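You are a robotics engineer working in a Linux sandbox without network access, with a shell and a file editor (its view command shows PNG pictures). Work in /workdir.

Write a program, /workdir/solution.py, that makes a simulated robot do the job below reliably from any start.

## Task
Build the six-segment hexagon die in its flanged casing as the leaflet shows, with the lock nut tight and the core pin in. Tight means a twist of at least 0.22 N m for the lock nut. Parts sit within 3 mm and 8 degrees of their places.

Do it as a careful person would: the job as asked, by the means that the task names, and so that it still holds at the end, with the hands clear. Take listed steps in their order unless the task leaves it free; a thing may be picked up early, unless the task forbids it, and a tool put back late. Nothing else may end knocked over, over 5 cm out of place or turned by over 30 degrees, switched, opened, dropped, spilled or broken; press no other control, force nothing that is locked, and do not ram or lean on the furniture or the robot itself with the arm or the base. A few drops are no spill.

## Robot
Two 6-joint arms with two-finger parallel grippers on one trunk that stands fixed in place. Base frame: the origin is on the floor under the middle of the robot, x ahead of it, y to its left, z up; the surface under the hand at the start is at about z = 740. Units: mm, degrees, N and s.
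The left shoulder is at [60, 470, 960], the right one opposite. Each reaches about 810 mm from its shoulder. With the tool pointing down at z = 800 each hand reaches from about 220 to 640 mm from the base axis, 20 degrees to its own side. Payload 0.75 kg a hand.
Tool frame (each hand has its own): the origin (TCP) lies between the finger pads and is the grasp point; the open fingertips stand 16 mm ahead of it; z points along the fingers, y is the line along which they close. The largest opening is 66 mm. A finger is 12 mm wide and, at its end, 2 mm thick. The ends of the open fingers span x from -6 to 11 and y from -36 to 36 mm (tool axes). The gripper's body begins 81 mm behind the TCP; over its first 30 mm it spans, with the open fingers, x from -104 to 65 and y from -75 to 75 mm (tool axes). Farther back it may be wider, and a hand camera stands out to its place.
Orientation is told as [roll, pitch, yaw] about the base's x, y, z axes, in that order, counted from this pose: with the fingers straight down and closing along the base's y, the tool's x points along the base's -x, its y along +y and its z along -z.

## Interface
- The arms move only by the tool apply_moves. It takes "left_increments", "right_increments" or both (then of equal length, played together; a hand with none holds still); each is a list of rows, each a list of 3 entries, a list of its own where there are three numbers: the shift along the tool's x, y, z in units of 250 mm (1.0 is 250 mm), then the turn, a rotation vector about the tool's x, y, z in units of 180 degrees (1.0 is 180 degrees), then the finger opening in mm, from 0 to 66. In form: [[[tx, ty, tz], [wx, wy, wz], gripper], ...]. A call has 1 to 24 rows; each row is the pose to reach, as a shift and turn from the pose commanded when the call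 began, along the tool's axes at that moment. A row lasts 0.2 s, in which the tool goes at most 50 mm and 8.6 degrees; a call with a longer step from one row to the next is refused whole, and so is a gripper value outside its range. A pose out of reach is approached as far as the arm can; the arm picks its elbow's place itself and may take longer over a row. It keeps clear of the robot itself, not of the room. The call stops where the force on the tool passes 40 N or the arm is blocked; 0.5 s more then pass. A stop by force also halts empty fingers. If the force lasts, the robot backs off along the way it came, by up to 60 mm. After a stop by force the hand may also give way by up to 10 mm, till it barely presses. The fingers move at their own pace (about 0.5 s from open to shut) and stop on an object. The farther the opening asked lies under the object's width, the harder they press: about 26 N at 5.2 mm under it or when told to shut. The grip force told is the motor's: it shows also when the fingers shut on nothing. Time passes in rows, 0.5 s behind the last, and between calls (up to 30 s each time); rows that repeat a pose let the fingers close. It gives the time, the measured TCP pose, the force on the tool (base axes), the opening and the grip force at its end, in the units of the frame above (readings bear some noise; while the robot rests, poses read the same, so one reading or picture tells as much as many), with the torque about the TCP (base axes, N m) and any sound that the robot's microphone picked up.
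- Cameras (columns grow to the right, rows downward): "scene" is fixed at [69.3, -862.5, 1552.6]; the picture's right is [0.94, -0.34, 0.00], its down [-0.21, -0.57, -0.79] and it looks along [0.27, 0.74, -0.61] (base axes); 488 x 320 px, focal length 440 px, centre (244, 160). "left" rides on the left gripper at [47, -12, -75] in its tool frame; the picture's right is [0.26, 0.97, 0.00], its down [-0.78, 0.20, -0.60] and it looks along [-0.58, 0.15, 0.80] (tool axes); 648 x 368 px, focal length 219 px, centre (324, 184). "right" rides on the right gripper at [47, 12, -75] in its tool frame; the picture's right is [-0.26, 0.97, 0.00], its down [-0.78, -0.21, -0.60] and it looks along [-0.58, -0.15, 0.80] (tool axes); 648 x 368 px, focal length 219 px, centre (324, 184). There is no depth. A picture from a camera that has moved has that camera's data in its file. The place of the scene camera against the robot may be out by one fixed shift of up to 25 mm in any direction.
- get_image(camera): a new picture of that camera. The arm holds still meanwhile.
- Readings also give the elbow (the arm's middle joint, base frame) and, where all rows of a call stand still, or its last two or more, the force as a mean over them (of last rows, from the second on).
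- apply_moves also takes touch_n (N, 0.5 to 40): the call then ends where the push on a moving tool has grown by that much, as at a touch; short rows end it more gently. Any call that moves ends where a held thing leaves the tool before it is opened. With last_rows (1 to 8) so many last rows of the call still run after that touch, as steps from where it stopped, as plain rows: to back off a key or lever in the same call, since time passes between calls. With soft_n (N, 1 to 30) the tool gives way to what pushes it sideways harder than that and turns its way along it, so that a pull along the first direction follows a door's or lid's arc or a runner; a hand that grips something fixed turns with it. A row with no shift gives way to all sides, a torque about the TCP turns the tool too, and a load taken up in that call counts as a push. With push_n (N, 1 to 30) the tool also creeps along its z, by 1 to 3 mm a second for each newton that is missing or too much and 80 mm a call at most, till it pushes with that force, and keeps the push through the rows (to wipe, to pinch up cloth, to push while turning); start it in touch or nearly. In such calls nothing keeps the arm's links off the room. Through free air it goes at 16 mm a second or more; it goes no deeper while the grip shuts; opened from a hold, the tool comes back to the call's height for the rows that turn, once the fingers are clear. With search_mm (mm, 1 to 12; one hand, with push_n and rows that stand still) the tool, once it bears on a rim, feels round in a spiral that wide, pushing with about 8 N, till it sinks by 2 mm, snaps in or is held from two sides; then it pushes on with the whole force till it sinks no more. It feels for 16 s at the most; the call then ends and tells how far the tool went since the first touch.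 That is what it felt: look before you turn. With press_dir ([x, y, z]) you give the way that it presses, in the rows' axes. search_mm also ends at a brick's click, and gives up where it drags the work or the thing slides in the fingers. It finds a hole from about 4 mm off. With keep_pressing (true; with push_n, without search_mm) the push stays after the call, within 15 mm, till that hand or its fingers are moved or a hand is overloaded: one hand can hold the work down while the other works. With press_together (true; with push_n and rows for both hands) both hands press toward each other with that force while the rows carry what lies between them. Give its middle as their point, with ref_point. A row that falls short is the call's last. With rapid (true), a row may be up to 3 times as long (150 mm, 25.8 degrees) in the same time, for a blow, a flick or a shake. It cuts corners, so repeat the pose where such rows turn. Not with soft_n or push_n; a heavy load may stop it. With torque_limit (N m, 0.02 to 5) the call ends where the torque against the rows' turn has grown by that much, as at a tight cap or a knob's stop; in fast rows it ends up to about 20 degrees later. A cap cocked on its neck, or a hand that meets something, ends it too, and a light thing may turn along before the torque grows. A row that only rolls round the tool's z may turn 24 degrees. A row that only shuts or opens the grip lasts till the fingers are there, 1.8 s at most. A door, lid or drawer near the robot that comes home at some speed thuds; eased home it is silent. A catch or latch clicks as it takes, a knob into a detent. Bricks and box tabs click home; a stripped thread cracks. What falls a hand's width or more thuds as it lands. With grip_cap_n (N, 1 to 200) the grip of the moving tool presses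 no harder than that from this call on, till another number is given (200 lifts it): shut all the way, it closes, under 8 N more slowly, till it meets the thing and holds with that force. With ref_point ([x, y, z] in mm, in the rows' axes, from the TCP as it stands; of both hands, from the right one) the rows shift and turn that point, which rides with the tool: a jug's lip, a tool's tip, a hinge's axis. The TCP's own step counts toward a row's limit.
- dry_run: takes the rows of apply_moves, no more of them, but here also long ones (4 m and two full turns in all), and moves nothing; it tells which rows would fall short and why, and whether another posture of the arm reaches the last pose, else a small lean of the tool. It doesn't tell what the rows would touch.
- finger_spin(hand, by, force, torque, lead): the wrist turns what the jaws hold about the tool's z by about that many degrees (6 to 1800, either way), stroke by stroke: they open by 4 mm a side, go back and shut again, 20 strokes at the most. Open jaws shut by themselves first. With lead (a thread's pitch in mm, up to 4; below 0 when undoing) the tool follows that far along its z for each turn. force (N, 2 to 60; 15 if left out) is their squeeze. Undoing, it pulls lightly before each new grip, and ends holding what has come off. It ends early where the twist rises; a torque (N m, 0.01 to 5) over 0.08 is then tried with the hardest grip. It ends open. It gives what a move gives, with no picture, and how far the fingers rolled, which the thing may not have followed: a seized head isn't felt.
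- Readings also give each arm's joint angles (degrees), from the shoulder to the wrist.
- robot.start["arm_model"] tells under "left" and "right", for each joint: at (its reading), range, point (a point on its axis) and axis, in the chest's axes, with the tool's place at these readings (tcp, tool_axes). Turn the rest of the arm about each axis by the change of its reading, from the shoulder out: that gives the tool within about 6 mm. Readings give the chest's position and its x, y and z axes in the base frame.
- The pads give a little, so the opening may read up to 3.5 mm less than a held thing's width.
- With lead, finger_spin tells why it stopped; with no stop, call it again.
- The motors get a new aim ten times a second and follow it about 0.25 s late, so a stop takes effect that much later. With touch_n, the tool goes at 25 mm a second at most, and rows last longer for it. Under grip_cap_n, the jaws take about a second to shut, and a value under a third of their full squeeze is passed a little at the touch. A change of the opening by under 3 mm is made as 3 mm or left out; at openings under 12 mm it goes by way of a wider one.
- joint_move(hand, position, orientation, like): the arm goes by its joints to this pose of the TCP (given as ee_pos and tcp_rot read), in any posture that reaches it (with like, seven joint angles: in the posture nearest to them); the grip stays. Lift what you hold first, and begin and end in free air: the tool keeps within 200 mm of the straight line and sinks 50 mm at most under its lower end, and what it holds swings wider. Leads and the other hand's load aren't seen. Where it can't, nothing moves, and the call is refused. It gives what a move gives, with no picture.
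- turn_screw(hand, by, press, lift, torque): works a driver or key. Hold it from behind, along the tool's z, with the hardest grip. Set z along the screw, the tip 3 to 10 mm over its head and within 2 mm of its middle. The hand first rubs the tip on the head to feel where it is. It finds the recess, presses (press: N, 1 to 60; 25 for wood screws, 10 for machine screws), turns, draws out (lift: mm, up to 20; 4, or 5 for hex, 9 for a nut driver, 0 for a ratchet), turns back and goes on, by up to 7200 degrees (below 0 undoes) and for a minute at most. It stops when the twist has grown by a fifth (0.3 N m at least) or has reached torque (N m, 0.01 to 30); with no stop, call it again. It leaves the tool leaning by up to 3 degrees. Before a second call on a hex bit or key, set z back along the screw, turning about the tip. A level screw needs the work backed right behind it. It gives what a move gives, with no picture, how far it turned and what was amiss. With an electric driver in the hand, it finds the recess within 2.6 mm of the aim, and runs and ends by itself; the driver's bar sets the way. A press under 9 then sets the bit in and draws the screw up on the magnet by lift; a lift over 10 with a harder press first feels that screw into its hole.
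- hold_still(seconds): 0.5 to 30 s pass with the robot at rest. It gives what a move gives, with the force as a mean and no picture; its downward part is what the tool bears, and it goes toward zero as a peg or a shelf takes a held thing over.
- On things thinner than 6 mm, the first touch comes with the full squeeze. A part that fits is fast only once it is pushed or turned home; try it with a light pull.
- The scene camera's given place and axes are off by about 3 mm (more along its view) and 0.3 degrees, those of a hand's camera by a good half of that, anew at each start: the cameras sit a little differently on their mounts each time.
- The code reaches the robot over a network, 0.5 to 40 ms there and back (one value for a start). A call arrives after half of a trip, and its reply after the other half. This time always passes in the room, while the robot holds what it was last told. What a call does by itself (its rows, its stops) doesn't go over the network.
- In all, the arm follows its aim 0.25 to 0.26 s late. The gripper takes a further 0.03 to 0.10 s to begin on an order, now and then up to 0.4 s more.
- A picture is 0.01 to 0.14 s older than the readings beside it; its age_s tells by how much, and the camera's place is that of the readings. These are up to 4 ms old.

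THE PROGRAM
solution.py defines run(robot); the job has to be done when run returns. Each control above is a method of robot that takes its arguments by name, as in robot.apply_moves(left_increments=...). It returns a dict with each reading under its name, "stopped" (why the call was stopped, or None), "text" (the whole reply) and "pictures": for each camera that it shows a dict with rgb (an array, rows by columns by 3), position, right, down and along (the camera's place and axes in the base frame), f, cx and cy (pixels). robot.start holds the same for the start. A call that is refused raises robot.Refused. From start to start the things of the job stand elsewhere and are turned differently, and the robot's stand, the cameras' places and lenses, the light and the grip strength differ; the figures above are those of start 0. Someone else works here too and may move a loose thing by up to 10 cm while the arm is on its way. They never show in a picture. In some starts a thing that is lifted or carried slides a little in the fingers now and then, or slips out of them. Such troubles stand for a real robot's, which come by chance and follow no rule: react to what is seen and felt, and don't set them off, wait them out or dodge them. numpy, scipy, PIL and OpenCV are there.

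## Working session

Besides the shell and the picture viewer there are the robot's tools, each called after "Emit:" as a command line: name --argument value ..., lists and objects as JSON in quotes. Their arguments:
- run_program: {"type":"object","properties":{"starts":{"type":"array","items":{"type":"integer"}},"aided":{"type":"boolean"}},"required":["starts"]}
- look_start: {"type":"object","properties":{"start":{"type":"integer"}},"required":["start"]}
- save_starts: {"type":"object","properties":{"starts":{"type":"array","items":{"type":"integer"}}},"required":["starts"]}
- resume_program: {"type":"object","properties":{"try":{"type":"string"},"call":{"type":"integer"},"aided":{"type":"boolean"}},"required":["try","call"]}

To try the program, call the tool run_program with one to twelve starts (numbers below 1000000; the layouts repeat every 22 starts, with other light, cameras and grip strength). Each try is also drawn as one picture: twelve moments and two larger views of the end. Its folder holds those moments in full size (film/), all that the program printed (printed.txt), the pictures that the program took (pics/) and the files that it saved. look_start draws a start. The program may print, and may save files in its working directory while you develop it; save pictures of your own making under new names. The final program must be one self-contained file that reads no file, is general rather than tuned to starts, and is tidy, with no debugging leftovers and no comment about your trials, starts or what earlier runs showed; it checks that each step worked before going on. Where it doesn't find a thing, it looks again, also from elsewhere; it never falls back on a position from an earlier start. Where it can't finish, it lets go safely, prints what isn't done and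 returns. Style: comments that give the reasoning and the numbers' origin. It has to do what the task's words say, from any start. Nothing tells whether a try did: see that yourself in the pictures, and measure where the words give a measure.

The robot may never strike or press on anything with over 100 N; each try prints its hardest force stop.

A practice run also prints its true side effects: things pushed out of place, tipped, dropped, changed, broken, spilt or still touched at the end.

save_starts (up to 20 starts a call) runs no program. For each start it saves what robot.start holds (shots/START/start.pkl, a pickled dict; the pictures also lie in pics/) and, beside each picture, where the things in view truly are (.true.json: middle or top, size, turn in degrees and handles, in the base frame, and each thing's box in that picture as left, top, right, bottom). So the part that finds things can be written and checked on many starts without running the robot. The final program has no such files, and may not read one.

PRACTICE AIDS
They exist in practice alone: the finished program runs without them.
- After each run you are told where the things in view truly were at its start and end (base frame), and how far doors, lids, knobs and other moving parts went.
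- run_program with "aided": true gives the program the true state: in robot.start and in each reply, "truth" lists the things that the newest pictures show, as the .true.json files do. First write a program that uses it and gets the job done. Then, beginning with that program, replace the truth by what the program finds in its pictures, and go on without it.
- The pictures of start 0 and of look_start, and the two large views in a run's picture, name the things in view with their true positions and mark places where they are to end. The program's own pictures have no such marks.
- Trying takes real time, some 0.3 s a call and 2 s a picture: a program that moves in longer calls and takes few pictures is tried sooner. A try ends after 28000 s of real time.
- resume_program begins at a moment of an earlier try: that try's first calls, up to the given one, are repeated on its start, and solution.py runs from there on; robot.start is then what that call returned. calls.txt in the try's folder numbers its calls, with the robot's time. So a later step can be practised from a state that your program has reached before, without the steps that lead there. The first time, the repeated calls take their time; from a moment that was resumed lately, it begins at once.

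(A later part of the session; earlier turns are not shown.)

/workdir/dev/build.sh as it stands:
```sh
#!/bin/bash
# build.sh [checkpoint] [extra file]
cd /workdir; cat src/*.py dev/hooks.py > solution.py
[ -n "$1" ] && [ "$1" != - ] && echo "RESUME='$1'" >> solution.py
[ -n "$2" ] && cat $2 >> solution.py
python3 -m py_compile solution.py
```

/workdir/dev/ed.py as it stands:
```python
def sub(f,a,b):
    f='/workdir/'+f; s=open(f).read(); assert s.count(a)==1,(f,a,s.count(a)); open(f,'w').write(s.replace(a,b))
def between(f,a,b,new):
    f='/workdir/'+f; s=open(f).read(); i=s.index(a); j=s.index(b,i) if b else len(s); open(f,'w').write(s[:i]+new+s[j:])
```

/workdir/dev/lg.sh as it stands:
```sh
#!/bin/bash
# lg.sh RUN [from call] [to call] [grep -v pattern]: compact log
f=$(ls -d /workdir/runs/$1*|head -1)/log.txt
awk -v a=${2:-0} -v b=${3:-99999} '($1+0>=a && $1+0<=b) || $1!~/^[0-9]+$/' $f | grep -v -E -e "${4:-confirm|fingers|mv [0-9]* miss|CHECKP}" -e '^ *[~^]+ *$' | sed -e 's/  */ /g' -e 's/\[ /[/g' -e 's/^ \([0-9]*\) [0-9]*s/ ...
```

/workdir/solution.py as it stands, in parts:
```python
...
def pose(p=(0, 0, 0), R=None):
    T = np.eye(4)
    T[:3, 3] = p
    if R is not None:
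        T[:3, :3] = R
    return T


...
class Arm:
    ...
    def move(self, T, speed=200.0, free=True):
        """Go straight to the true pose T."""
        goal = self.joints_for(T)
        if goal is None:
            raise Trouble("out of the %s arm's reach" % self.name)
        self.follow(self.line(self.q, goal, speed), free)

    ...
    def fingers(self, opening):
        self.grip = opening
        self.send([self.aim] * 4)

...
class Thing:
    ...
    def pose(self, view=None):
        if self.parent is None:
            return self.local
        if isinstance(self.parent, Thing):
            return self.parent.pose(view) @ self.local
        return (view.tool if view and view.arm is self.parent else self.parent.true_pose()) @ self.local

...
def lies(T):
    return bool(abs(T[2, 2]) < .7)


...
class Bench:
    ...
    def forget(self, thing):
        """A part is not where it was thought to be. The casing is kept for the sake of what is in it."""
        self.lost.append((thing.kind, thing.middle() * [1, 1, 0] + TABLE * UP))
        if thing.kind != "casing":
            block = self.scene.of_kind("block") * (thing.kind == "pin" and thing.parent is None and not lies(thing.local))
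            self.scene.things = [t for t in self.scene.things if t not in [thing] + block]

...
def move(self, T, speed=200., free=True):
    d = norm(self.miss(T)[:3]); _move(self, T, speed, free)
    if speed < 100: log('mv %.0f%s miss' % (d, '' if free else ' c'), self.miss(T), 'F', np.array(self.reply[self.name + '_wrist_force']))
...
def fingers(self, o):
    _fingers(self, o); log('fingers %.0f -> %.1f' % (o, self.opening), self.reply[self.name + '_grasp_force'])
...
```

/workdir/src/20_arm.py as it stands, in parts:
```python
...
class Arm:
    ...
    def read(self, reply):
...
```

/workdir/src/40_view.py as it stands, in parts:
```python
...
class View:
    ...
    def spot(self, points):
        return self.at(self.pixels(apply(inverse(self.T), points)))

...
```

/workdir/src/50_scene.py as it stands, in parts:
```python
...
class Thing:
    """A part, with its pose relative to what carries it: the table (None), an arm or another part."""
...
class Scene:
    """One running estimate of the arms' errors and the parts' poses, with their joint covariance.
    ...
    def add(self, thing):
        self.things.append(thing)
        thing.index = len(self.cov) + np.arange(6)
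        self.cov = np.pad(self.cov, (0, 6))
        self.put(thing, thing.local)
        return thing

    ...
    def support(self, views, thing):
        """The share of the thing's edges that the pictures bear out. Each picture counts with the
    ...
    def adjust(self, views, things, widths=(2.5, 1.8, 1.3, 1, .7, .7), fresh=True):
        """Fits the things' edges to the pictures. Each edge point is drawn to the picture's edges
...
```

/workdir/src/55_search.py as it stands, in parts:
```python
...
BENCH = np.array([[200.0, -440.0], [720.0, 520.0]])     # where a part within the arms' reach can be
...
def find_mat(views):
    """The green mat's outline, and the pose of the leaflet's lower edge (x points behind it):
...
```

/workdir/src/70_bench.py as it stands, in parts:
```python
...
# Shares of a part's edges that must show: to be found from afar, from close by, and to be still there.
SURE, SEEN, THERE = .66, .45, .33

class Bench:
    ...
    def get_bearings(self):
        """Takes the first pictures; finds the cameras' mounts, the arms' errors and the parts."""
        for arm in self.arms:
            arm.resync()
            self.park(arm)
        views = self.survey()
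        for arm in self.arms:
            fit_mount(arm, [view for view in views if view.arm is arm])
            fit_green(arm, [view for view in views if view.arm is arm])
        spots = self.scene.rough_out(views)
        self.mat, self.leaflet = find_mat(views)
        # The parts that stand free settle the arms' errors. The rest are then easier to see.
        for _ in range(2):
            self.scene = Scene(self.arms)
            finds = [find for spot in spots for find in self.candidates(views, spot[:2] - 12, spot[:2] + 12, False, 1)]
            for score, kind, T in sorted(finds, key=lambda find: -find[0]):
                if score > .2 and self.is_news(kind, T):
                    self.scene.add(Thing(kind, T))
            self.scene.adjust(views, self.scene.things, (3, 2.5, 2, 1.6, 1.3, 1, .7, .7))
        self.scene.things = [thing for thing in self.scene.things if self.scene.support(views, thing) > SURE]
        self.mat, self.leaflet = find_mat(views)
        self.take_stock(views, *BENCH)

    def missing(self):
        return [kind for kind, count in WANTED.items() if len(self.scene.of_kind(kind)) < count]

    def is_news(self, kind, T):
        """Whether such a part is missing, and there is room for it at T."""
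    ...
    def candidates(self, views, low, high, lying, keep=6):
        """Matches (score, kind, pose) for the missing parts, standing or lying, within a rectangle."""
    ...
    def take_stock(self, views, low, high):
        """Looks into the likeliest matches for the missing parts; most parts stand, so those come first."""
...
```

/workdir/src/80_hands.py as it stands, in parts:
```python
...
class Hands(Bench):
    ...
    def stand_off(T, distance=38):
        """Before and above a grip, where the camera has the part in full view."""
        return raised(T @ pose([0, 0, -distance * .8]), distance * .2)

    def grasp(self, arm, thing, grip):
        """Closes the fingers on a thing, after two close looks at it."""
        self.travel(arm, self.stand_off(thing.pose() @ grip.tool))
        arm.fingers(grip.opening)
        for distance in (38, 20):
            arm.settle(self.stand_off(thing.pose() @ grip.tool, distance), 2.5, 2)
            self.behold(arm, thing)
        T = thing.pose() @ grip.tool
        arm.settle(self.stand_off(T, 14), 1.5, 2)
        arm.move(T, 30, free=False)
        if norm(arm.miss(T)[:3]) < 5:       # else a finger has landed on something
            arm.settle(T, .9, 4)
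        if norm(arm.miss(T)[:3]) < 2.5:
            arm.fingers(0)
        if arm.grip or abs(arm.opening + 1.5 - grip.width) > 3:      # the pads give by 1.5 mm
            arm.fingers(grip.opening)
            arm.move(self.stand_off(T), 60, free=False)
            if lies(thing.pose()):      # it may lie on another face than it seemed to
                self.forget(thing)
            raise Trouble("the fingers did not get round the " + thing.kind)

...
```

```bash
cd /workdir && cat > /tmp/e.py <<'EOF'
exec(open('/workdir/dev/ed.py').read())
between('src/70_bench.py','        # The parts that stand free settle','    def missing(self):','''        # The parts that stand free settle the arms' errors. The rest are then easier to see.
        windows = [(spot[:2] - 12, spot[:2] + 12, False, 1) for spot in spots]
        for groups in ([windows], [windows, [(*BENCH, False)]]):
            self.scene = Scene(self.arms)
            for group in groups:
                finds = [find for window in group for find in self.candidates(views, *window)]
                for score, kind, T in sorted(finds, key=lambda find: -find[0]):
                    if score > .22 and self.is_news(kind, T):
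                        self.scene.add(Thing(kind, T))
            self.scene.adjust(views, self.scene.things, (3, 2.5, 2, 1.6, 1.3, 1, .7, .7))
        self.scene.things = [thing for thing in self.scene.things if self.scene.support(views, thing) > SURE]
        self.mat, self.leaflet = find_mat(views)
        self.take_stock(views, *BENCH)

''')
sub('src/70_bench.py','SURE, SEEN, THERE = .66, .45, .33','SURE, SEEN, THERE = .56, .42, .28')
EOF
python3 /tmp/e.py
export OMP_NUM_THREADS=1; (timeout 550 python3 dev/an13.py 15 12 0 2 4 6 8 10 13 > /tmp/o1 2>&1 &) ; timeout 550 python3 dev/an13.py 17 19 1 3 5 7 9 16 > /tmp/o2 2>&1; sleep 40; cat /tmp/o1 /tmp/o2 | sed 's/ 0\./ ./g; s/\([a-z]\)0\./\1./g; s/UNKNOWN \[(.block.*)\]//' | cut -c1-250
```

```text
15 53s first 11 52s [s.86 s.85 s.79 s.72 s.78 p.64 c.73 n.83 r.85 e.87 s.87] |   sup .68 .81 leaf (642,120) 7
12 22s first 11 21s [r.80 s.81 s.83 s.81 s.77 s.75 c.68 s.71 n.79 p.67 e.75] |   sup .68 .78 leaf (682,-156) 13
0 32s first 11 31s [r.78 s.79 s.77 e.70 s.75 s.80 s.71 s.74 n.84 p.68 c.68] |   sup .67 .76 leaf (618,-4) -2
2 28s first 11 27s [r.79 n.73 s.83 s.80 s.76 s.76 e.77 c.65 s.75 s.80 p.70] |  UNKNOWN [('segment', [648.0, 88.0, 754.0])] sup .65 .77 leaf (686,36) 1
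4 14s first 11 14s [r.83 n.73 s.80 s.83 e.75 s.80 s.73 s.76 s.79 c.69 p.66] |   sup .66 .76 leaf (690,88) 2
6 86s first 10 55s [n.81 s.80 s.80 s.83 s.78 s.70 r.80 p.66 s.80 c.67] | eje!(515,497)0.44c ejeL+0.78c   sup .63 .79 leaf (638,12) -3
8 18s first 11 17s [r.75 s.77 s.74 s.72 s.76 s.73 s.72 c.64 n.79 p.61 e.71] |   sup .61 .73 leaf (662,92) -1
10 32s first 11 31s [n.76 s.86 s.79 c.63 s.71 s.68 r.72 e.64 s.69 s.81 p.60] |   sup .56 .70 leaf (702,60) 5
13 33s first 11 32s [s.81 r.62 s.75 s.70 e.70 s.72 s.66 s.66 n.64 p.65 c.62] |   sup .56 .68 leaf (626,-12) 2
17 34s first 11 33s [s.84 s.85 n.68 s.79 s.80 s.76 e.69 s.74 c.68 r.81 p.70] |   sup .68 .77 leaf (662,188) 3
19 17s first 11 16s [n.81 r.70 s.76 s.74 s.79 s.71 s.72 e.69 s.74 c.68 p.72] |   sup .63 .73 leaf (714,-40) 9
1 49s first 11 48s [n.80 s.75 s.83 s.81 s.68 p.69 c.69 s.63 r.75 e.62 s.70] |   sup .59 .72 leaf (646,-4) 3
3 44s first 10 28s [r.77 n.66 s.77 s.76 s.82 e.66 c.69 p.68 s.80 s.68] | seg+0.79   sup .65 .77 leaf (690,120) 10
5 29s first 11 28s [n.82 r.84 s.88 s.87 s.82 s.84 s.77 c.72 p.66 s.84 e.76] |   sup .72 .82 leaf (682,192) 2
7 26s first 11 25s [n.80 r.75 s.79 s.77 s.71 c.68 e.66 s.69 p.65 s.75 s.72] |   sup .62 .73 leaf (698,20) 9
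9 43s first 11 42s [r.76 n.67 s.73 s.80 s.68 s.72 s.73 p.63 s.73 c.65 e.69] |   sup .65 .72 leaf (674,-28) 0
16 66s first 10 51s [n.78 s.87 s.78 e.71 s.86 s.80 r.89 p.69 s.79 c.71] | seg+0.84   sup .71 .80 leaf (742,60) 10
```

```bash
cd /workdir && cat > /tmp/e.py <<'EOF'
exec(open('/workdir/dev/ed.py').read())
sub('src/80_hands.py','''            arm.fingers(grip.opening)
            arm.move(self.stand_off(T), 60, free=False)
            if lies(thing.pose()):      # it may lie on another face than it seemed to
                self.forget(thing)
''','''            if lies(thing.pose()) or arm.opening < 3:       # it may lie on another face than it seemed to
                self.forget(thing)
            arm.fingers(grip.opening)
            arm.move(self.stand_off(T), 60, free=False)
''')
EOF
python3 /tmp/e.py; dev/build.sh - && python3 -c "import solution" && python3 -m pyflakes solution.py 2>&1 | head
```

```text
python3.13: No module named pyflakes
```

Emit:
run_program --starts '[11,18,6,17]' --aided true

```text
start 11: the program ran to its end; ended at 1573 s after 841 calls; force stops 0; side effects: none; picture: runs/020_start11/film.png
truly, at the start (base frame, mm): flanged casing middle [394.0, 50.0, 757.0], turned 128.0 degrees; hex ejector middle [297.0, 41.0, 759.0], turned -173.0 degrees; carbide segment middle [582.0, -94.0, 754.0], turned 146.0 degrees; carbide segment middle [352.0, 252.0, 754.0], turned -17.0 degrees; carbide segment middle [527.0, 181.0, 754.0], turned -130.0 degrees; carbide segment middle [386.0, -80.0, 754.0], turned -137.0 degrees; carbide segment middle [306.0, -3.0, 754.0], turned 80.0 degrees; carbide segment middle [338.0, -52.0, 754.0], turned -52.0 degrees; clamp ring middle [274.0, -151.0, 748.0], turned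 30.0 degrees; core pin middle [519.0, -128.0, 779.0], turned -70.0 degrees; lock nut middle [420.0, -171.0, 755.0], turned 90.0 degrees; pin block middle [512.0, -109.0, 753.0], turned -70.0 degrees; blue piercing punch middle [510.0, 371.0, 779.0], turned -90.0 degrees; leaflet middle [728.0, 51.0, 873.0], turned -94.0 degrees; keeper disc middle [390.0, 425.0, 748.0], turned -75.0 degrees; yellow hexagon punch middle [510.0, 415.0, 778.0], turned -90.0 degrees
truly, at the end (base frame, mm): flanged casing middle [394.0, 49.0, 757.0], turned 129.0 degrees; clamp ring middle [274.0, -151.0, 748.0], turned 30.0 degrees; core pin middle [307.0, -13.0, 752.0], turned -156.0 degrees; lock nut middle [420.0, -171.0, 755.0], turned 90.0 degrees; keeper disc middle [390.0, 425.0, 748.0], turned -75.0 degrees; cassette base middle [415.0, 580.0, 769.0], turned -90.0 degrees; yellow hexagon punch middle [510.0, 415.0, 778.0], turned -90.0 degrees; red upsetting punch middle [510.0, 459.0, 779.0], turned -90.0 degrees; blue piercing punch middle [510.0, 371.0, 779.0], turned -90.0 degrees; punch stand middle [510.0, 415.0, 752.0], turned -90.0 degrees
Trouble: the segment is not in its seat
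Trouble: the segment does not go in
Trouble: the segment does not go in
Trouble: out of the left arm's reach
Trouble: the segment does not go in
Trouble: out of the left arm's reach
Trouble: the segment does not go in
Trouble: the fingers did not get round the segment
Trouble: no way to take hold of the segment
Trouble: no way to take hold of the segment
Trouble: no way to take hold of the segment
Trouble: no way to take hold of the segment
Trouble: no way to take hold of the segment
Not done: segment, ring, nut, tight nut, pin
calls 841 real 2318

start 18: the program ran to its end; ended at 2190 s after 1419 calls; force stops 0; side effects: none; picture: runs/020_start18/film.png
truly, at the start (base frame, mm): flanged casing middle [382.0, 262.0, 757.0], turned 47.0 degrees; hex ejector middle [557.0, 120.0, 759.0], turned -24.0 degrees; carbide segment middle [444.0, 181.0, 754.0], turned -68.0 degrees; carbide segment middle [278.0, -25.0, 754.0], turned 65.0 degrees; carbide segment middle [333.0, -35.0, 754.0], turned 124.0 degrees; carbide segment middle [361.0, 100.0, 754.0], turned 107.0 degrees; carbide segment middle [326.0, 178.0, 754.0], turned -174.0 degrees; carbide segment middle [377.0, 57.0, 754.0], turned -98.0 degrees; clamp ring middle [562.0, 48.0, 748.0], turned -80.0 degrees; core pin middle [400.0, -155.0, 779.0], turned -78.0 degrees; lock nut middle [436.0, -6.0, 755.0], turned 176.0 degrees; pin block middle [395.0, -134.0, 753.0], turned -78.0 degrees; blue piercing punch middle [510.0, 421.0, 779.0], turned -90.0 degrees; yellow hexagon punch middle [510.0, 465.0, 778.0], turned -90.0 degrees; keeper disc middle [390.0, 475.0, 748.0], turned -75.0 degrees; punch stand middle [510.0, 465.0, 752.0], turned -90.0 degrees
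truly, at the end (base frame, mm): flanged casing middle [382.0, 262.0, 757.0], turned 47.0 degrees; hex ejector middle [382.0, 262.0, 767.0], turned -13.0 degrees; carbide segment middle [386.0, 250.0, 776.0], turned -72.0 degrees; carbide segment middle [378.0, 274.0, 776.0], turned 107.0 degrees; carbide segment middle [394.0, 259.0, 776.0], turned -13.0 degrees; carbide segment middle [390.0, 271.0, 776.0], turned 47.0 degrees; carbide segment middle [373.0, 253.0, 776.0], turned -133.0 degrees; carbide segment middle [370.0, 264.0, 776.0], turned 167.0 degrees; core pin middle [400.0, -155.0, 779.0], turned -78.0 degrees; lock nut middle [382.0, 262.0, 784.0], turned 76.0 degrees; punch stand middle [510.0, 465.0, 752.0], turned -90.0 degrees; pin block middle [395.0, -134.0, 753.0], turned -78.0 degrees
Trouble: the casing is not where it was
Trouble: the casing is not where it was
Trouble: the casing is not where it was
Trouble: the casing is not where it was
Trouble: the casing is not where it was
Trouble: the casing is not where it was
Trouble: the casing is not where it was
Trouble: the casing is not where it was
Trouble: the casing is not where it was
Trouble: the casing is not where it was
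Trouble: the casing is not where it was
Trouble: the casing is not where it was
Trouble: the casing is not where it was
Trouble: the casing is not where it was
Trouble: the casing is not where it was
Trouble: the casing is not where it was
Trouble: the casing is not where it was
Trouble: the casing is not where it was
Trouble: the casing is not where it was
Trouble: the casing is not where it was
Trouble: the casing is not where it was
Trouble: the casing is not where it was
Trouble: the casing is not where it was
Trouble: the casing is not where it was
Trouble: the casing is not where it was
Trouble: the casing is not where it was
Trouble: the casing is not where it was
Trouble: the casing is not where it was
Not done: tight nut, pin
calls 1419 real 3022

start 6: the program ran to its end; ended at 794 s after 461 calls; force stops 0; side effects: none; picture: runs/020_start6/film.png
truly, at the start (base frame, mm): flanged casing middle [518.0, 20.0, 757.0], turned -167.0 degrees; hex ejector middle [365.0, -138.0, 747.0], turned -37.0 degrees; carbide segment middle [326.0, -163.0, 754.0], turned 144.0 degrees; carbide segment middle [596.0, 5.0, 754.0], turned 25.0 degrees; carbide segment middle [440.0, 28.0, 754.0], turned -91.0 degrees; carbide segment middle [377.0, 42.0, 754.0], turned -31.0 degrees; carbide segment middle [324.0, -17.0, 754.0], turned 127.0 degrees; carbide segment middle [271.0, -88.0, 754.0], turned -128.0 degrees; clamp ring middle [382.0, -91.0, 748.0], turned -67.0 degrees; core pin middle [537.0, -162.0, 779.0], turned -53.0 degrees; lock nut middle [395.0, -209.0, 755.0], turned 95.0 degrees; pin block middle [525.0, -145.0, 753.0], turned -53.0 degrees
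truly, at the end (base frame, mm): flanged casing middle [458.0, 107.0, 757.0], turned -167.0 degrees; hex ejector middle [459.0, 108.0, 767.0], turned -106.0 degrees; carbide segment middle [447.0, 104.0, 776.0], turned -166.0 degrees; carbide segment middle [455.0, 95.0, 776.0], turned -106.0 degrees; carbide segment middle [435.0, 54.0, 746.0], turned 42.0 degrees; carbide segment middle [471.0, 111.0, 776.0], turned 14.0 degrees; carbide segment middle [462.0, 120.0, 776.0], turned 74.0 degrees; carbide segment middle [467.0, 98.0, 776.0], turned -45.0 degrees; clamp ring middle [382.0, -91.0, 748.0], turned -67.0 degrees; core pin middle [537.0, -162.0, 779.0], turned -53.0 degrees; lock nut middle [395.0, -209.0, 755.0], turned 95.0 degrees; blue piercing punch middle [510.0, 371.0, 779.0], turned -90.0 degrees; punch stand middle [510.0, 415.0, 752.0], turned -90.0 degrees
Trouble: the fingers did not get round the segment
Trouble: the left arm's move ended early (stopped in row 6 (left hand): the held thing left the tool; the commanded pose is now the measured one)
Trouble: the left arm's move ended early (stopped in row 6 (left hand): the held thing left the tool; the commanded pose is now the measured one)
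Trouble: no way to take hold of the segment
Trouble: no way to take hold of the segment
Trouble: no way to take hold of the segment
Trouble: no way to take hold of the segment
Trouble: no way to take hold of the segment
Not done: segment, ring, nut, tight nut, pin
calls 461 real 1040

start 17: the program ran to its end; ended at 1404 s after 812 calls; force stops 0; side effects: hex punch is still touched; picture: runs/020_start17/film.png
truly, at the start (base frame, mm): flanged casing middle [571.0, 202.0, 757.0], turned -163.0 degrees; hex ejector middle [617.0, -125.0, 759.0], turned -71.0 degrees; carbide segment middle [420.0, 258.0, 754.0], turned 49.0 degrees; carbide segment middle [355.0, -75.0, 754.0], turned -32.0 degrees; carbide segment middle [460.0, 96.0, 754.0], turned 170.0 degrees; carbide segment middle [525.0, -112.0, 754.0], turned -82.0 degrees; carbide segment middle [355.0, 24.0, 754.0], turned -159.0 degrees; carbide segment middle [446.0, 325.0, 754.0], turned -153.0 degrees; clamp ring middle [366.0, 90.0, 748.0], turned -28.0 degrees; core pin middle [450.0, -104.0, 779.0], turned -54.0 degrees; lock nut middle [528.0, 51.0, 755.0], turned -114.0 degrees; pin block middle [438.0, -87.0, 753.0], turned -54.0 degrees; blue piercing punch middle [560.0, 471.0, 779.0], turned -90.0 degrees; keeper disc middle [440.0, 525.0, 748.0], turned -75.0 degrees; punch stand middle [560.0, 515.0, 752.0], turned -90.0 degrees; thumb nut middle [335.0, 550.0, 748.0], turned -90.0 degrees
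truly, at the end (base frame, mm): flanged casing middle [560.0, 211.0, 757.0], turned 163.0 degrees; hex ejector middle [559.0, 211.0, 767.0], turned -137.0 degrees; carbide segment middle [569.0, 219.0, 776.0], turned 43.0 degrees; carbide segment middle [562.0, 199.0, 776.0], turned -77.0 degrees; carbide segment middle [572.0, 207.0, 776.0], turned -17.0 degrees; carbide segment middle [550.0, 202.0, 776.0], turned -137.0 degrees; carbide segment middle [557.0, 223.0, 776.0], turned 103.0 degrees; core pin middle [245.0, 429.0, 968.0], turned 3.0 degrees; lock nut middle [560.0, 211.0, 781.0], turned -146.0 degrees; keeper disc middle [440.0, 525.0, 748.0], turned -75.0 degrees; blue piercing punch middle [560.0, 471.0, 779.0], turned -90.0 degrees; red upsetting punch middle [560.0, 559.0, 779.0], turned -90.0 degrees; punch stand middle [560.0, 515.0, 752.0], turned -90.0 degrees; cassette base middle [465.0, 680.0, 769.0], turned -90.0 degrees; pin block middle [437.0, -86.0, 753.0], turned -55.0 degrees
Trouble: the casing is not where it was
Trouble: the casing is not where it was
Trouble: the casing is not where it was
Trouble: the casing is not where it was
Trouble: no place to put the pin down
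Trouble: no place to put the pin down
Trouble: no place to put the pin down
Trouble: no place to put the pin down
Trouble: no place to put the pin down
Not done: pin
calls 812 real 1898
```

```bash
cd /workdir && for s in 11 6 17 18; do echo == $s; grep -E "> (build|shift|pick|screw|seek|place_casing|free_hand)|TROUBLE|SLIP|< press" runs/020_start$s/log.txt | sed -e 's/  */ /g' -e 's/\[ /[/g' -e 's/^ \([0-9]*\) [0-9]*s/\1/' -e 's/\.[0-9]\([] ]\)/\1/g' -e 's/segment/seg/g' | grep -v "> build" | awk '!(/TROUBLE/ && $0==p){print} {p=$0}' | cut -c1-75 | head -$([ $s = 18 ] && echo 0 || ([ $s = 17 ] && echo 0 || echo 70)) | paste -sd'|' ; done
```

```text
== 11
59 > pick left ejector@[293 37 759] grip(lean 0 w 13)|94 > pick left seg@[302 -7 754] grip(lean 0 w 12)|121 < press -0.00 |123 > pick left seg@[350 251 754] grip(lean 0 w 12)|149 < press -0.03 |151 > pick left seg@[527 178 754] grip(lean 0 w 12)|183 < press -0.34 |185 > pick left seg@[334 -56 754] grip(lean 0 w 12)|214 < press -0.09 |216 > pick right seg@[383 -85 754] grip(lean 10 w 12)|250 < press 7.37 |250 TROUBLE the seg is not in its seat|252 > seek seg [379 42 740]|288 > shift (seg@[521 -76 746],seg@[581 -101 754])|288 > pick right seg@[581 -101 754] grip(lean 20 w 12)|311 > pick left seg@[312 -8 754] grip(lean 0 w 12)|372 TROUBLE the seg does not go in|372 > free_hand left|383 > pick left seg@[311 2 754] grip(lean 0 w 12)|448 TROUBLE the seg does not go in|448 > free_hand left|453 TROUBLE out of the left arm's reach|453 > free_hand left|465 > pick left seg@[310 3 754] grip(lean 0 w 12)|532 TROUBLE the seg does not go in|532 > free_hand left|538 TROUBLE out of the left arm's reach|538 > free_hand left|552 > pick left seg@[299 -21 754] grip(lean 0 w 12)|616 TROUBLE the seg does not go in|616 > free_hand left|627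 > pick left seg@[309 3 754] grip(lean 0 w 12)|695 < press 1.64 |697 > shift (seg@[520 -74 746])|697 > pick right pin@[517 -135 779] grip(lean 45 w 12)|725 > shift (seg@[520 -74 746])|725 > pick right seg@[520 -74 746] grip(lean 50 w 21)|740 TROUBLE the fingers did not get round the seg|740 > seek seg [521 -73 740]|839 > shift (seg@[392 426 746])|839 TROUBLE no way to take hold of the seg|839 > shift (seg@[392 426 746])|839 TROUBLE no way to take hold of the seg|839 > shift (seg@[392 426 746])|839 TROUBLE no way to take hold of the seg|839 > shift (seg@[392 426 746])|839 TROUBLE no way to take hold of the seg|839 > shift (seg@[392 426 746])|839 TROUBLE no way to take hold of the seg
== 6
66 > place_casing|87 > shift (ejector@[369 -139 746])|87 > pick right ejector@[369 -139 746] grip(lean 100 w 15)|115 > shift (ejector@[262 -32 746])|115 > pick right ejector@[262 -32 746] grip(lean 60 w 15)|139 > pick left ejector@[301 40 759] grip(lean 0 w 13)|171 > pick left seg@[381 43 754] grip(lean 0 w 12)|196 < press -0.30 |198 > pick left seg@[328 -17 754] grip(lean 0 w 12)|226 < press -0.36 |228 > pick left seg@[446 28 753] grip(lean 10 w 12)|242 TROUBLE the fingers did not get round the seg|242 > pick left seg@[446 28 753] grip(lean 10 w 12)|256 SLIP at (array([448.5, 28.0, 779]), 'seg') [441.9, 29.4, 804] [255.4, -|257 TROUBLE the left arm's move ended early (stopped in row 6 (left hand): |257 > free_hand left|259 > seek seg [444 29 740]|277 > pick left seg@[274 -90 753] grip(lean 10 w 12)|305 < press -0.53 |307 > shift (seg@[425 41 746],seg@[603 5 753],seg@[331 -166 754])|307 > pick left seg@[425 41 746] grip(lean 90 w 27)|321 SLIP at (array([423.2, 39.1, 785]), 'seg') [418.4, 37.4, 828] [255.4, -|322 TROUBLE the left arm's move ended early (stopped in row 6 (left hand): |322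 > free_hand left|324 > seek seg [427 41 740]|343 > shift (seg@[439 54 746],seg@[603 5 753],seg@[331 -166 754])|343 > pick left seg@[603 5 753] grip(lean 50 w 12)|365 > pick left seg@[372 26 754] grip(lean 0 w 12)|396 < press 0.15 |398 > shift (seg@[439 54 746],seg@[331 -166 754])|398 > pick right seg@[331 -166 754] grip(lean 0 w 12)|421 > pick left seg@[312 -7 754] grip(lean 0 w 12)|457 < press -0.30 |459 > shift (seg@[439 54 746])|459 TROUBLE no way to take hold of the seg|459 > shift (seg@[439 54 746])|459 TROUBLE no way to take hold of the seg|459 > shift (seg@[439 54 746])|459 TROUBLE no way to take hold of the seg|459 > shift (seg@[439 54 746])|459 TROUBLE no way to take hold of the seg|459 > shift (seg@[439 54 746])|459 TROUBLE no way to take hold of the seg
== 17

== 18
```

```bash
cd /workdir && W=210 dev/lg.sh 020_start11 216 252 "confirm|CHECKP"
```

```text
216 adj v43 tool [-0.0 0.0 0.9 0.0 -0.1 0.0] seg 0.88 d0.2 eje 0.84 d0.2 seg 0.70 d0.6 cas 0.70 d0.3 seg 0.70 d0.5 seg 0.76 d0.3
216 truth seg z776 t0[0.0 -1.0 -0.0] eje z767 t0[-0.1 -1.0 -0.0] seg z776 t0[0.4 -1.0 -0.0] seg z776 t0[0.8 -1.4 0.0] seg z776 t0[-0.1 0.0 -0.0]
216 > build segment
216 > pick right segment@[383.4 -85.8 754.0] grip(lean 10 w 12)
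222 fingers 28 -> 27.9 0.0
223 adj v44 tool [0.3 -0.7 -0.2 -0.2 -0.0 -0.1] seg 0.00 d0.0 eje 0.00 d0.0 rin 0.67 d0.6 seg 0.72 d1.0 seg 0.00 d0.0 cas 0.66 d0.8 seg 0.00 d0.0 seg 0.00 d0.1 blo 0.32 d0.1
223 truth seg z776 t0[-0.0 -1.0 -0.0] eje z767 t0[-0.1 -1.0 -0.0] seg z776 t0[0.3 -1.0 -0.0] seg z776 t0[0.8 -1.4 0.0] seg z776 t0[-0.1 0.0 -0.0]
224 mv 18 miss [-2.2 -0.7 0.7 -0.2 0.2 -0.0] F [0.3 0.5 0.4]
225 adj v45 tool [0.2 -0.1 -0.3 -0.0 0.1 0.1] seg 0.00 d0.0 eje 0.00 d0.0 rin 0.60 d0.1 seg 0.73 d0.2 seg 0.00 d0.0 cas 0.64 d0.3 seg 0.00 d0.0 seg 0.00 d0.0 blo 0.28 d0.0
225 truth seg z776 t0[-0.0 -1.0 -0.0] eje z767 t0[-0.1 -1.0 -0.0] seg z776 t0[0.3 -1.0 -0.0] seg z776 t0[0.8 -1.4 0.0] seg z776 t0[-0.1 0.0 -0.0]
226 mv 6 miss [-1.0 -0.7 0.1 -0.2 0.0 0.1] F [-0.8 -0.9 0.1]
227 mv 14 c miss [-0.6 -0.5 0.1 0.0 0.1 0.1] F [0.3 -0.1 -0.6]
228 fingers 0 -> 10.8 29.9
229 mv 28 miss [2.0 1.4 5.8 0.5 -0.5 0.3] F [-0.9 0.8 -2.5]
229 > insert right [6.4 11.2 22.0] y60 50.00 34.00 50.30
233 adj v46 tool [0.2 0.0 1.1 0.1 -0.0 -0.0] seg 0.73 d0.6 eje 0.86 d0.3 seg* 0.65 d1.3 seg 0.84 d0.3 cas 0.69 d3.4 seg 0.70 d0.3 seg 0.68 d0.9
233 held [4.9 0.0 25.4 8.9 9.7 89.5] open 10.8
233 truth seg z776 t0[-0.1 -1.0 0.1] eje z767 t0[-0.0 -0.8 -0.0] seg z815 t1[-0.3 -0.0 -0.0] seg z776 t0[0.4 -1.0 -0.0] seg z776 t0[0.9 -1.1 -0.0] seg z776 t0[0.1 0.0 -0.0]
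234 mv 7 miss [1.7 0.8 8.3 0.5 -0.3 0.0] F [2.3 3.0 -1.2]
235 adj v47 tool [0.1 0.0 0.7 0.1 -0.1 -0.0] seg 0.70 d0.5 eje 0.82 d0.5 seg* 0.76 d0.4 seg 0.78 d0.4 cas 0.66 d0.1 seg 0.76 d0.1 seg 0.54 d1.1
235 held [5.0 0.1 25.3 9.0 10.5 89.1] open 10.8
235 truth seg z776 t0[-0.1 -1.0 0.1] eje z767 t0[-0.1 -0.7 0.0] seg z800 t2[-0.5 0.2 -0.3] seg z776 t0[0.4 -1.0 -0.1] seg z776 t0[0.7 -1.0 -0.0] seg z776 t0[0.2 0.2 0.0]
236 mv 8 miss [2.2 0.7 2.0 0.5 -0.4 -0.3] F [-2.7 -2.2 -2.6]
237 mv 3 miss [-0.0 -1.3 -0.4 0.0 0.1 -0.0] F [-1.1 -1.2 -1.0]
238 mv 17 c miss [0.3 -1.9 -3.4 -0.3 0.2 -0.2] F [-0.2 0.2 -0.1]
239 mv 8 c miss [0.3 -2.1 -6.2 -0.4 0.2 -0.5] F [-4.5 -5.8 -1.0]
239 > sink right [379.1 42.5 810.0] y-82 2
240 mv 12 c miss [0.4 -1.7 -2.8 -0.2 0.1 -0.1] F [-0.6 -0.1 -1.3]
241 < sink True [0.1 -2.6 -1.4 -0.2 0.1 -0.1]
241 > let_go right [6.4 11.2 22.0] y60 5
242 fingers 17 -> 17.6 0.1
243 mv 22 c miss [-1.2 -1.8 -0.2 -0.3 0.4 0.0] F [3.2 5.5 -1.4]
243 > press right segment@[379.6 42.3 776.2]
244 fingers 0 -> 0.0 23.8
245 mv 21 c miss [-1.6 -4.0 -5.2 -0.7 0.6 -0.1] F [2.0 2.5 -0.3]
246 mv 7 miss [-1.7 -3.4 -4.0 -0.8 0.5 0.0] F [3.9 3.7 2.6]
247 mv 6 miss [-0.5 -1.1 -3.3 -0.2 0.1 -0.1] F [-0.8 -1.4 0.0]
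248 mv 13 c miss [-4.5 -3.3 -12.7 -0.9 0.8 0.2] F [1.2 -0.4 7.7]
249 mv 23 c miss [-5.1 -3.6 -21.4 -1.4 1.0 -0.0] F [-2.8 -5.8 13.9]
250 mv 13 c miss [-1.2 0.4 2.6 0.1 0.0 0.2] F [4.0 5.2 -1.1]
250 < press 7.37 
250 > forget segment@[379.6 42.3 776.2]
250 TROUBLE the segment is not in its seat
251 fingers 16 -> 16.1 0.0
252 > seek segment [379.6 42.3 740.0]
```

```bash
cd /workdir && W=200 dev/lg.sh 020_start11 323 346 "confirm|CHECKP|fingers"; python3 dev/ov.py 020_start11 3 220,60,420,220 47 47p 62 62p 63p 64p
```

```text
324 mv 28 miss [-0.4 -0.8 4.4 -0.3 -0.1 -0.2] F [0.7 -2.2 -0.5]
324 > insert left [6.5 11.2 22.0] y60 50.00 34.00 50.30
328 adj v63 tool [-0.1 -0.2 -0.2 -0.2 0.1 -0.0] seg 0.62 d0.3 eje 0.74 d0.8 seg 0.30 d0.7 cas 0.65 d0.3 seg 0.84 d0.7 seg* 0.80 d0.6 seg 0.71 d0.8
328 held [-0.8 0.2 26.8 0.8 -0.9 -90.1] open 10.8
328 truth seg z776 t2[0.1 -0.3 0.0] eje z767 t2[0.4 0.3 -0.0] seg z778 t10[0.7 1.2 -2.0] seg z776 t2[0.1 -0.1 -0.1] seg z815 t1[-0.4 1.0 0.8] seg z776 t1[0.0 -0.1 -0.0]
329 mv 8 miss [0.8 -1.5 0.2 -0.2 -0.2 0.0] F [-0.5 -0.9 -1.7]
330 adj v64 tool [-0.4 0.1 -0.4 -0.1 0.0 0.0] seg 0.73 d0.3 eje 0.74 d0.2 seg 0.12 d0.3 cas 0.67 d0.4 seg 0.85 d0.5 seg* 0.77 d0.2 seg 0.73 d0.7
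330 held [-0.7 0.2 26.9 0.7 -0.6 -90.0] open 10.8
330 truth seg z776 t0[-0.2 -0.2 -0.0] eje z767 t0[0.1 0.1 0.0] seg z776 t0[0.2 0.3 0.0] seg z776 t0[0.8 0.0 -0.1] seg z807 t2[-0.3 0.3 1.0] seg z776 t0[0.1 1.0 -0.1]
331 mv 17 c miss [-2.1 3.2 -13.2 1.0 0.9 -0.0] F [-0.6 0.4 8.7]
332 mv 15 c miss [2.5 5.8 -13.3 1.1 0.6 0.2] F [-2.3 0.1 7.4]
332 > sink left [379.7 40.0 808.7] y98 2
333 mv 22 c miss [1.5 6.5 -20.2 1.2 0.7 0.3] F [-6.4 7.2 14.1]
336 < sink False [-2.8 4.2 -19.9 1.5 0.9 -0.1]
337 mv 13 c miss [-2.2 3.2 -12.4 1.1 0.7 0.0] F [-1.1 0.5 6.9]
338 mv 13 c miss [-0.6 -0.7 -1.1 0.2 0.0 -0.1] F [1.3 -1.1 -2.6]
339 adj v65 tool [0.2 0.3 -0.2 -0.0 0.0 -0.0] seg 0.71 d0.5 eje 0.78 d0.4 seg 0.62 d1.0 cas 0.68 d0.4 seg 0.81 d0.4 seg* 0.78 d0.9 seg 0.69 d1.0
339 held [1.9 0.0 26.7 -4.5 5.3 -89.8] open 10.8
339 truth seg z776 t0[-0.3 -0.9 -0.0] eje z767 t0[-0.0 -0.7 -0.0] seg z776 t0[-1.5 -1.3 0.0] seg z776 t0[0.9 -1.4 -0.0] seg z814 t8[0.2 -0.4 -0.9] seg z776 t0[0.3 -0.4 0.0]
340 mv 5 miss [-0.0 0.3 -2.2 0.1 0.2 -0.1] F [1.7 -2.9 -0.9]
341 adj v66 tool [-0.2 0.1 0.2 -0.1 -0.0 0.0] seg 0.80 d0.3 eje 0.73 d0.2 seg 0.41 d0.7 cas 0.69 d0.4 seg 0.77 d0.4 seg* 0.82 d0.4 seg 0.76 d1.1
341 held [2.1 -0.1 26.4 -4.2 5.7 -90.0] open 10.8
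341 truth seg z776 t0[-0.2 -1.2 -0.0] eje z767 t0[0.0 -1.1 0.0] seg z776 t0[-0.7 -1.3 0.0] seg z776 t0[0.9 -1.0 -0.0] seg z811 t1[0.4 -1.7 -0.9] seg z776 t0[0.2 0.1 -0.0]
342 mv 2 miss [-0.2 -0.9 -0.2 -0.1 -0.0 -0.2] F [0.8 -1.4 -1.2]
343 mv 17 c miss [-2.6 3.4 -12.1 0.9 0.6 0.1] F [-0.4 0.5 3.4]
344 mv 14 c miss [2.3 5.8 -11.8 1.0 0.4 0.4] F [-2.2 -0.1 7.3]
344 > sink left [378.6 41.9 809.5] y98 2
345 mv 19 c miss [1.6 6.4 -18.1 1.4 0.6 0.2] F [-5.2 4.4 12.6]
```

View /workdir/v/a.png

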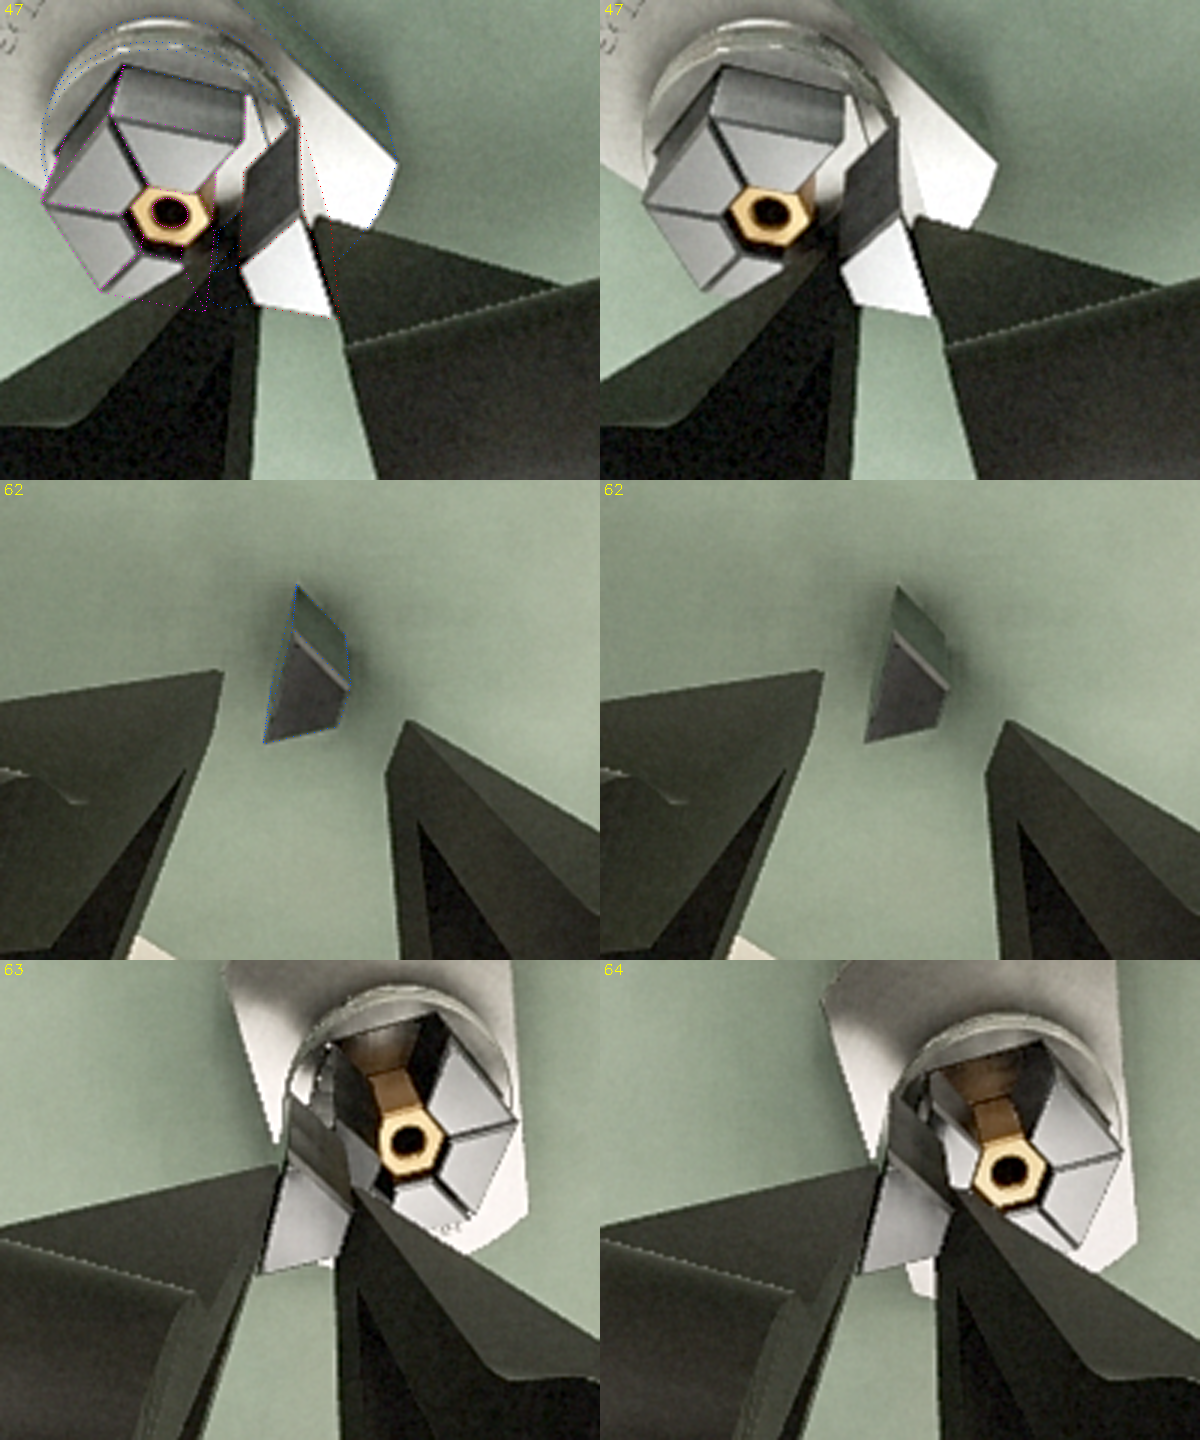

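```bash
cd /workdir && ls runs/020_start11/pics | sed -n '90,104p' | paste -sd' '; W=200 dev/lg.sh 020_start11 252 288 "confirm|CHECKP|fingers|mv " | cut -c1-170 | head -20; grep -n "^24[0-9]\|^25[01]" runs/020_start11/calls.txt | cut -c1-200 | head -5; python3 dev/ov.py 020_start11 3 250,40,450,200 48 49 50 43p
```

```text
234_left.png 250_left.json 250_left.png 257_right.json 257_right.png 259_right.json 259_right.png 268_right.json 268_right.png 270_right.json 270_right.png 296_left.json 296_left.png 298_left.json 298_left.png
252 > seek segment [379.6 42.3 740.0]
264 adj v50 tool [0.1 -0.1 0.1 -0.1 -0.2 0.1] nut 0.80 d0.4 seg 0.77 d0.4 eje 0.75 d0.6 rin 0.81 d0.1 seg 0.32 d0.7 cas 0.83 d0.8 seg 0.78 d0.5 seg 0.77 d0.5 pin 0.78 d0.
264 truth seg z776 t2[0.1 -0.2 0.1] eje z767 t2[0.3 0.5 -0.1] seg z778 t10[0.6 0.5 -1.9] seg z776 t2[-0.2 -0.5 0.1] seg z776 t1[0.2 -0.1 0.1]
264 truth seg z776 t2[0.1 -0.2 0.1] eje z767 t2[0.3 0.5 -0.1] seg z778 t10[0.6 0.5 -1.9] seg z776 t2[-0.2 -0.5 0.1] seg z776 t1[0.2 -0.1 0.1]
264 truth seg z776 t2[0.1 -0.2 0.1] eje z767 t2[0.3 0.5 -0.1] seg z778 t10[0.6 0.5 -1.9] seg z776 t2[-0.2 -0.5 0.1] seg z776 t1[0.2 -0.1 0.1]
264 > inspect (v48,v49,v50) segment@[503.5 -62.8 746.0]
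264 adj v50 tool [0.0 0.0 0.0 0.0 0.0 0.0] seg 0.52 d9.6
278 > inspect (v48,v49,v50) segment@[509.5 -68.6 754.0]
278 adj v50 tool [0.0 0.0 0.0 0.0 0.0 0.0] seg 0.40 d0.8
288 adj v56 tool [-0.1 0.5 0.8 -0.1 -0.1 0.0] nut 0.61 d0.2 seg 0.75 d0.4 pin 0.73 d0.3 blo 0.77 d0.0 seg 0.66 d2.3
288 > build segment
288 > shift (segment@[521.5 -76.8 746.0],segment@[581.3 -101.3 754.0])
288 > pick right segment@[581.3 -101.3 754.0] grip(lean 20 w 12)
240:240 415.4 s apply_moves
241:241 419.5 s apply_moves
242:242 420.8 s apply_moves
243:243 422.5 s apply_moves
244:244 424.1 s apply_moves
```

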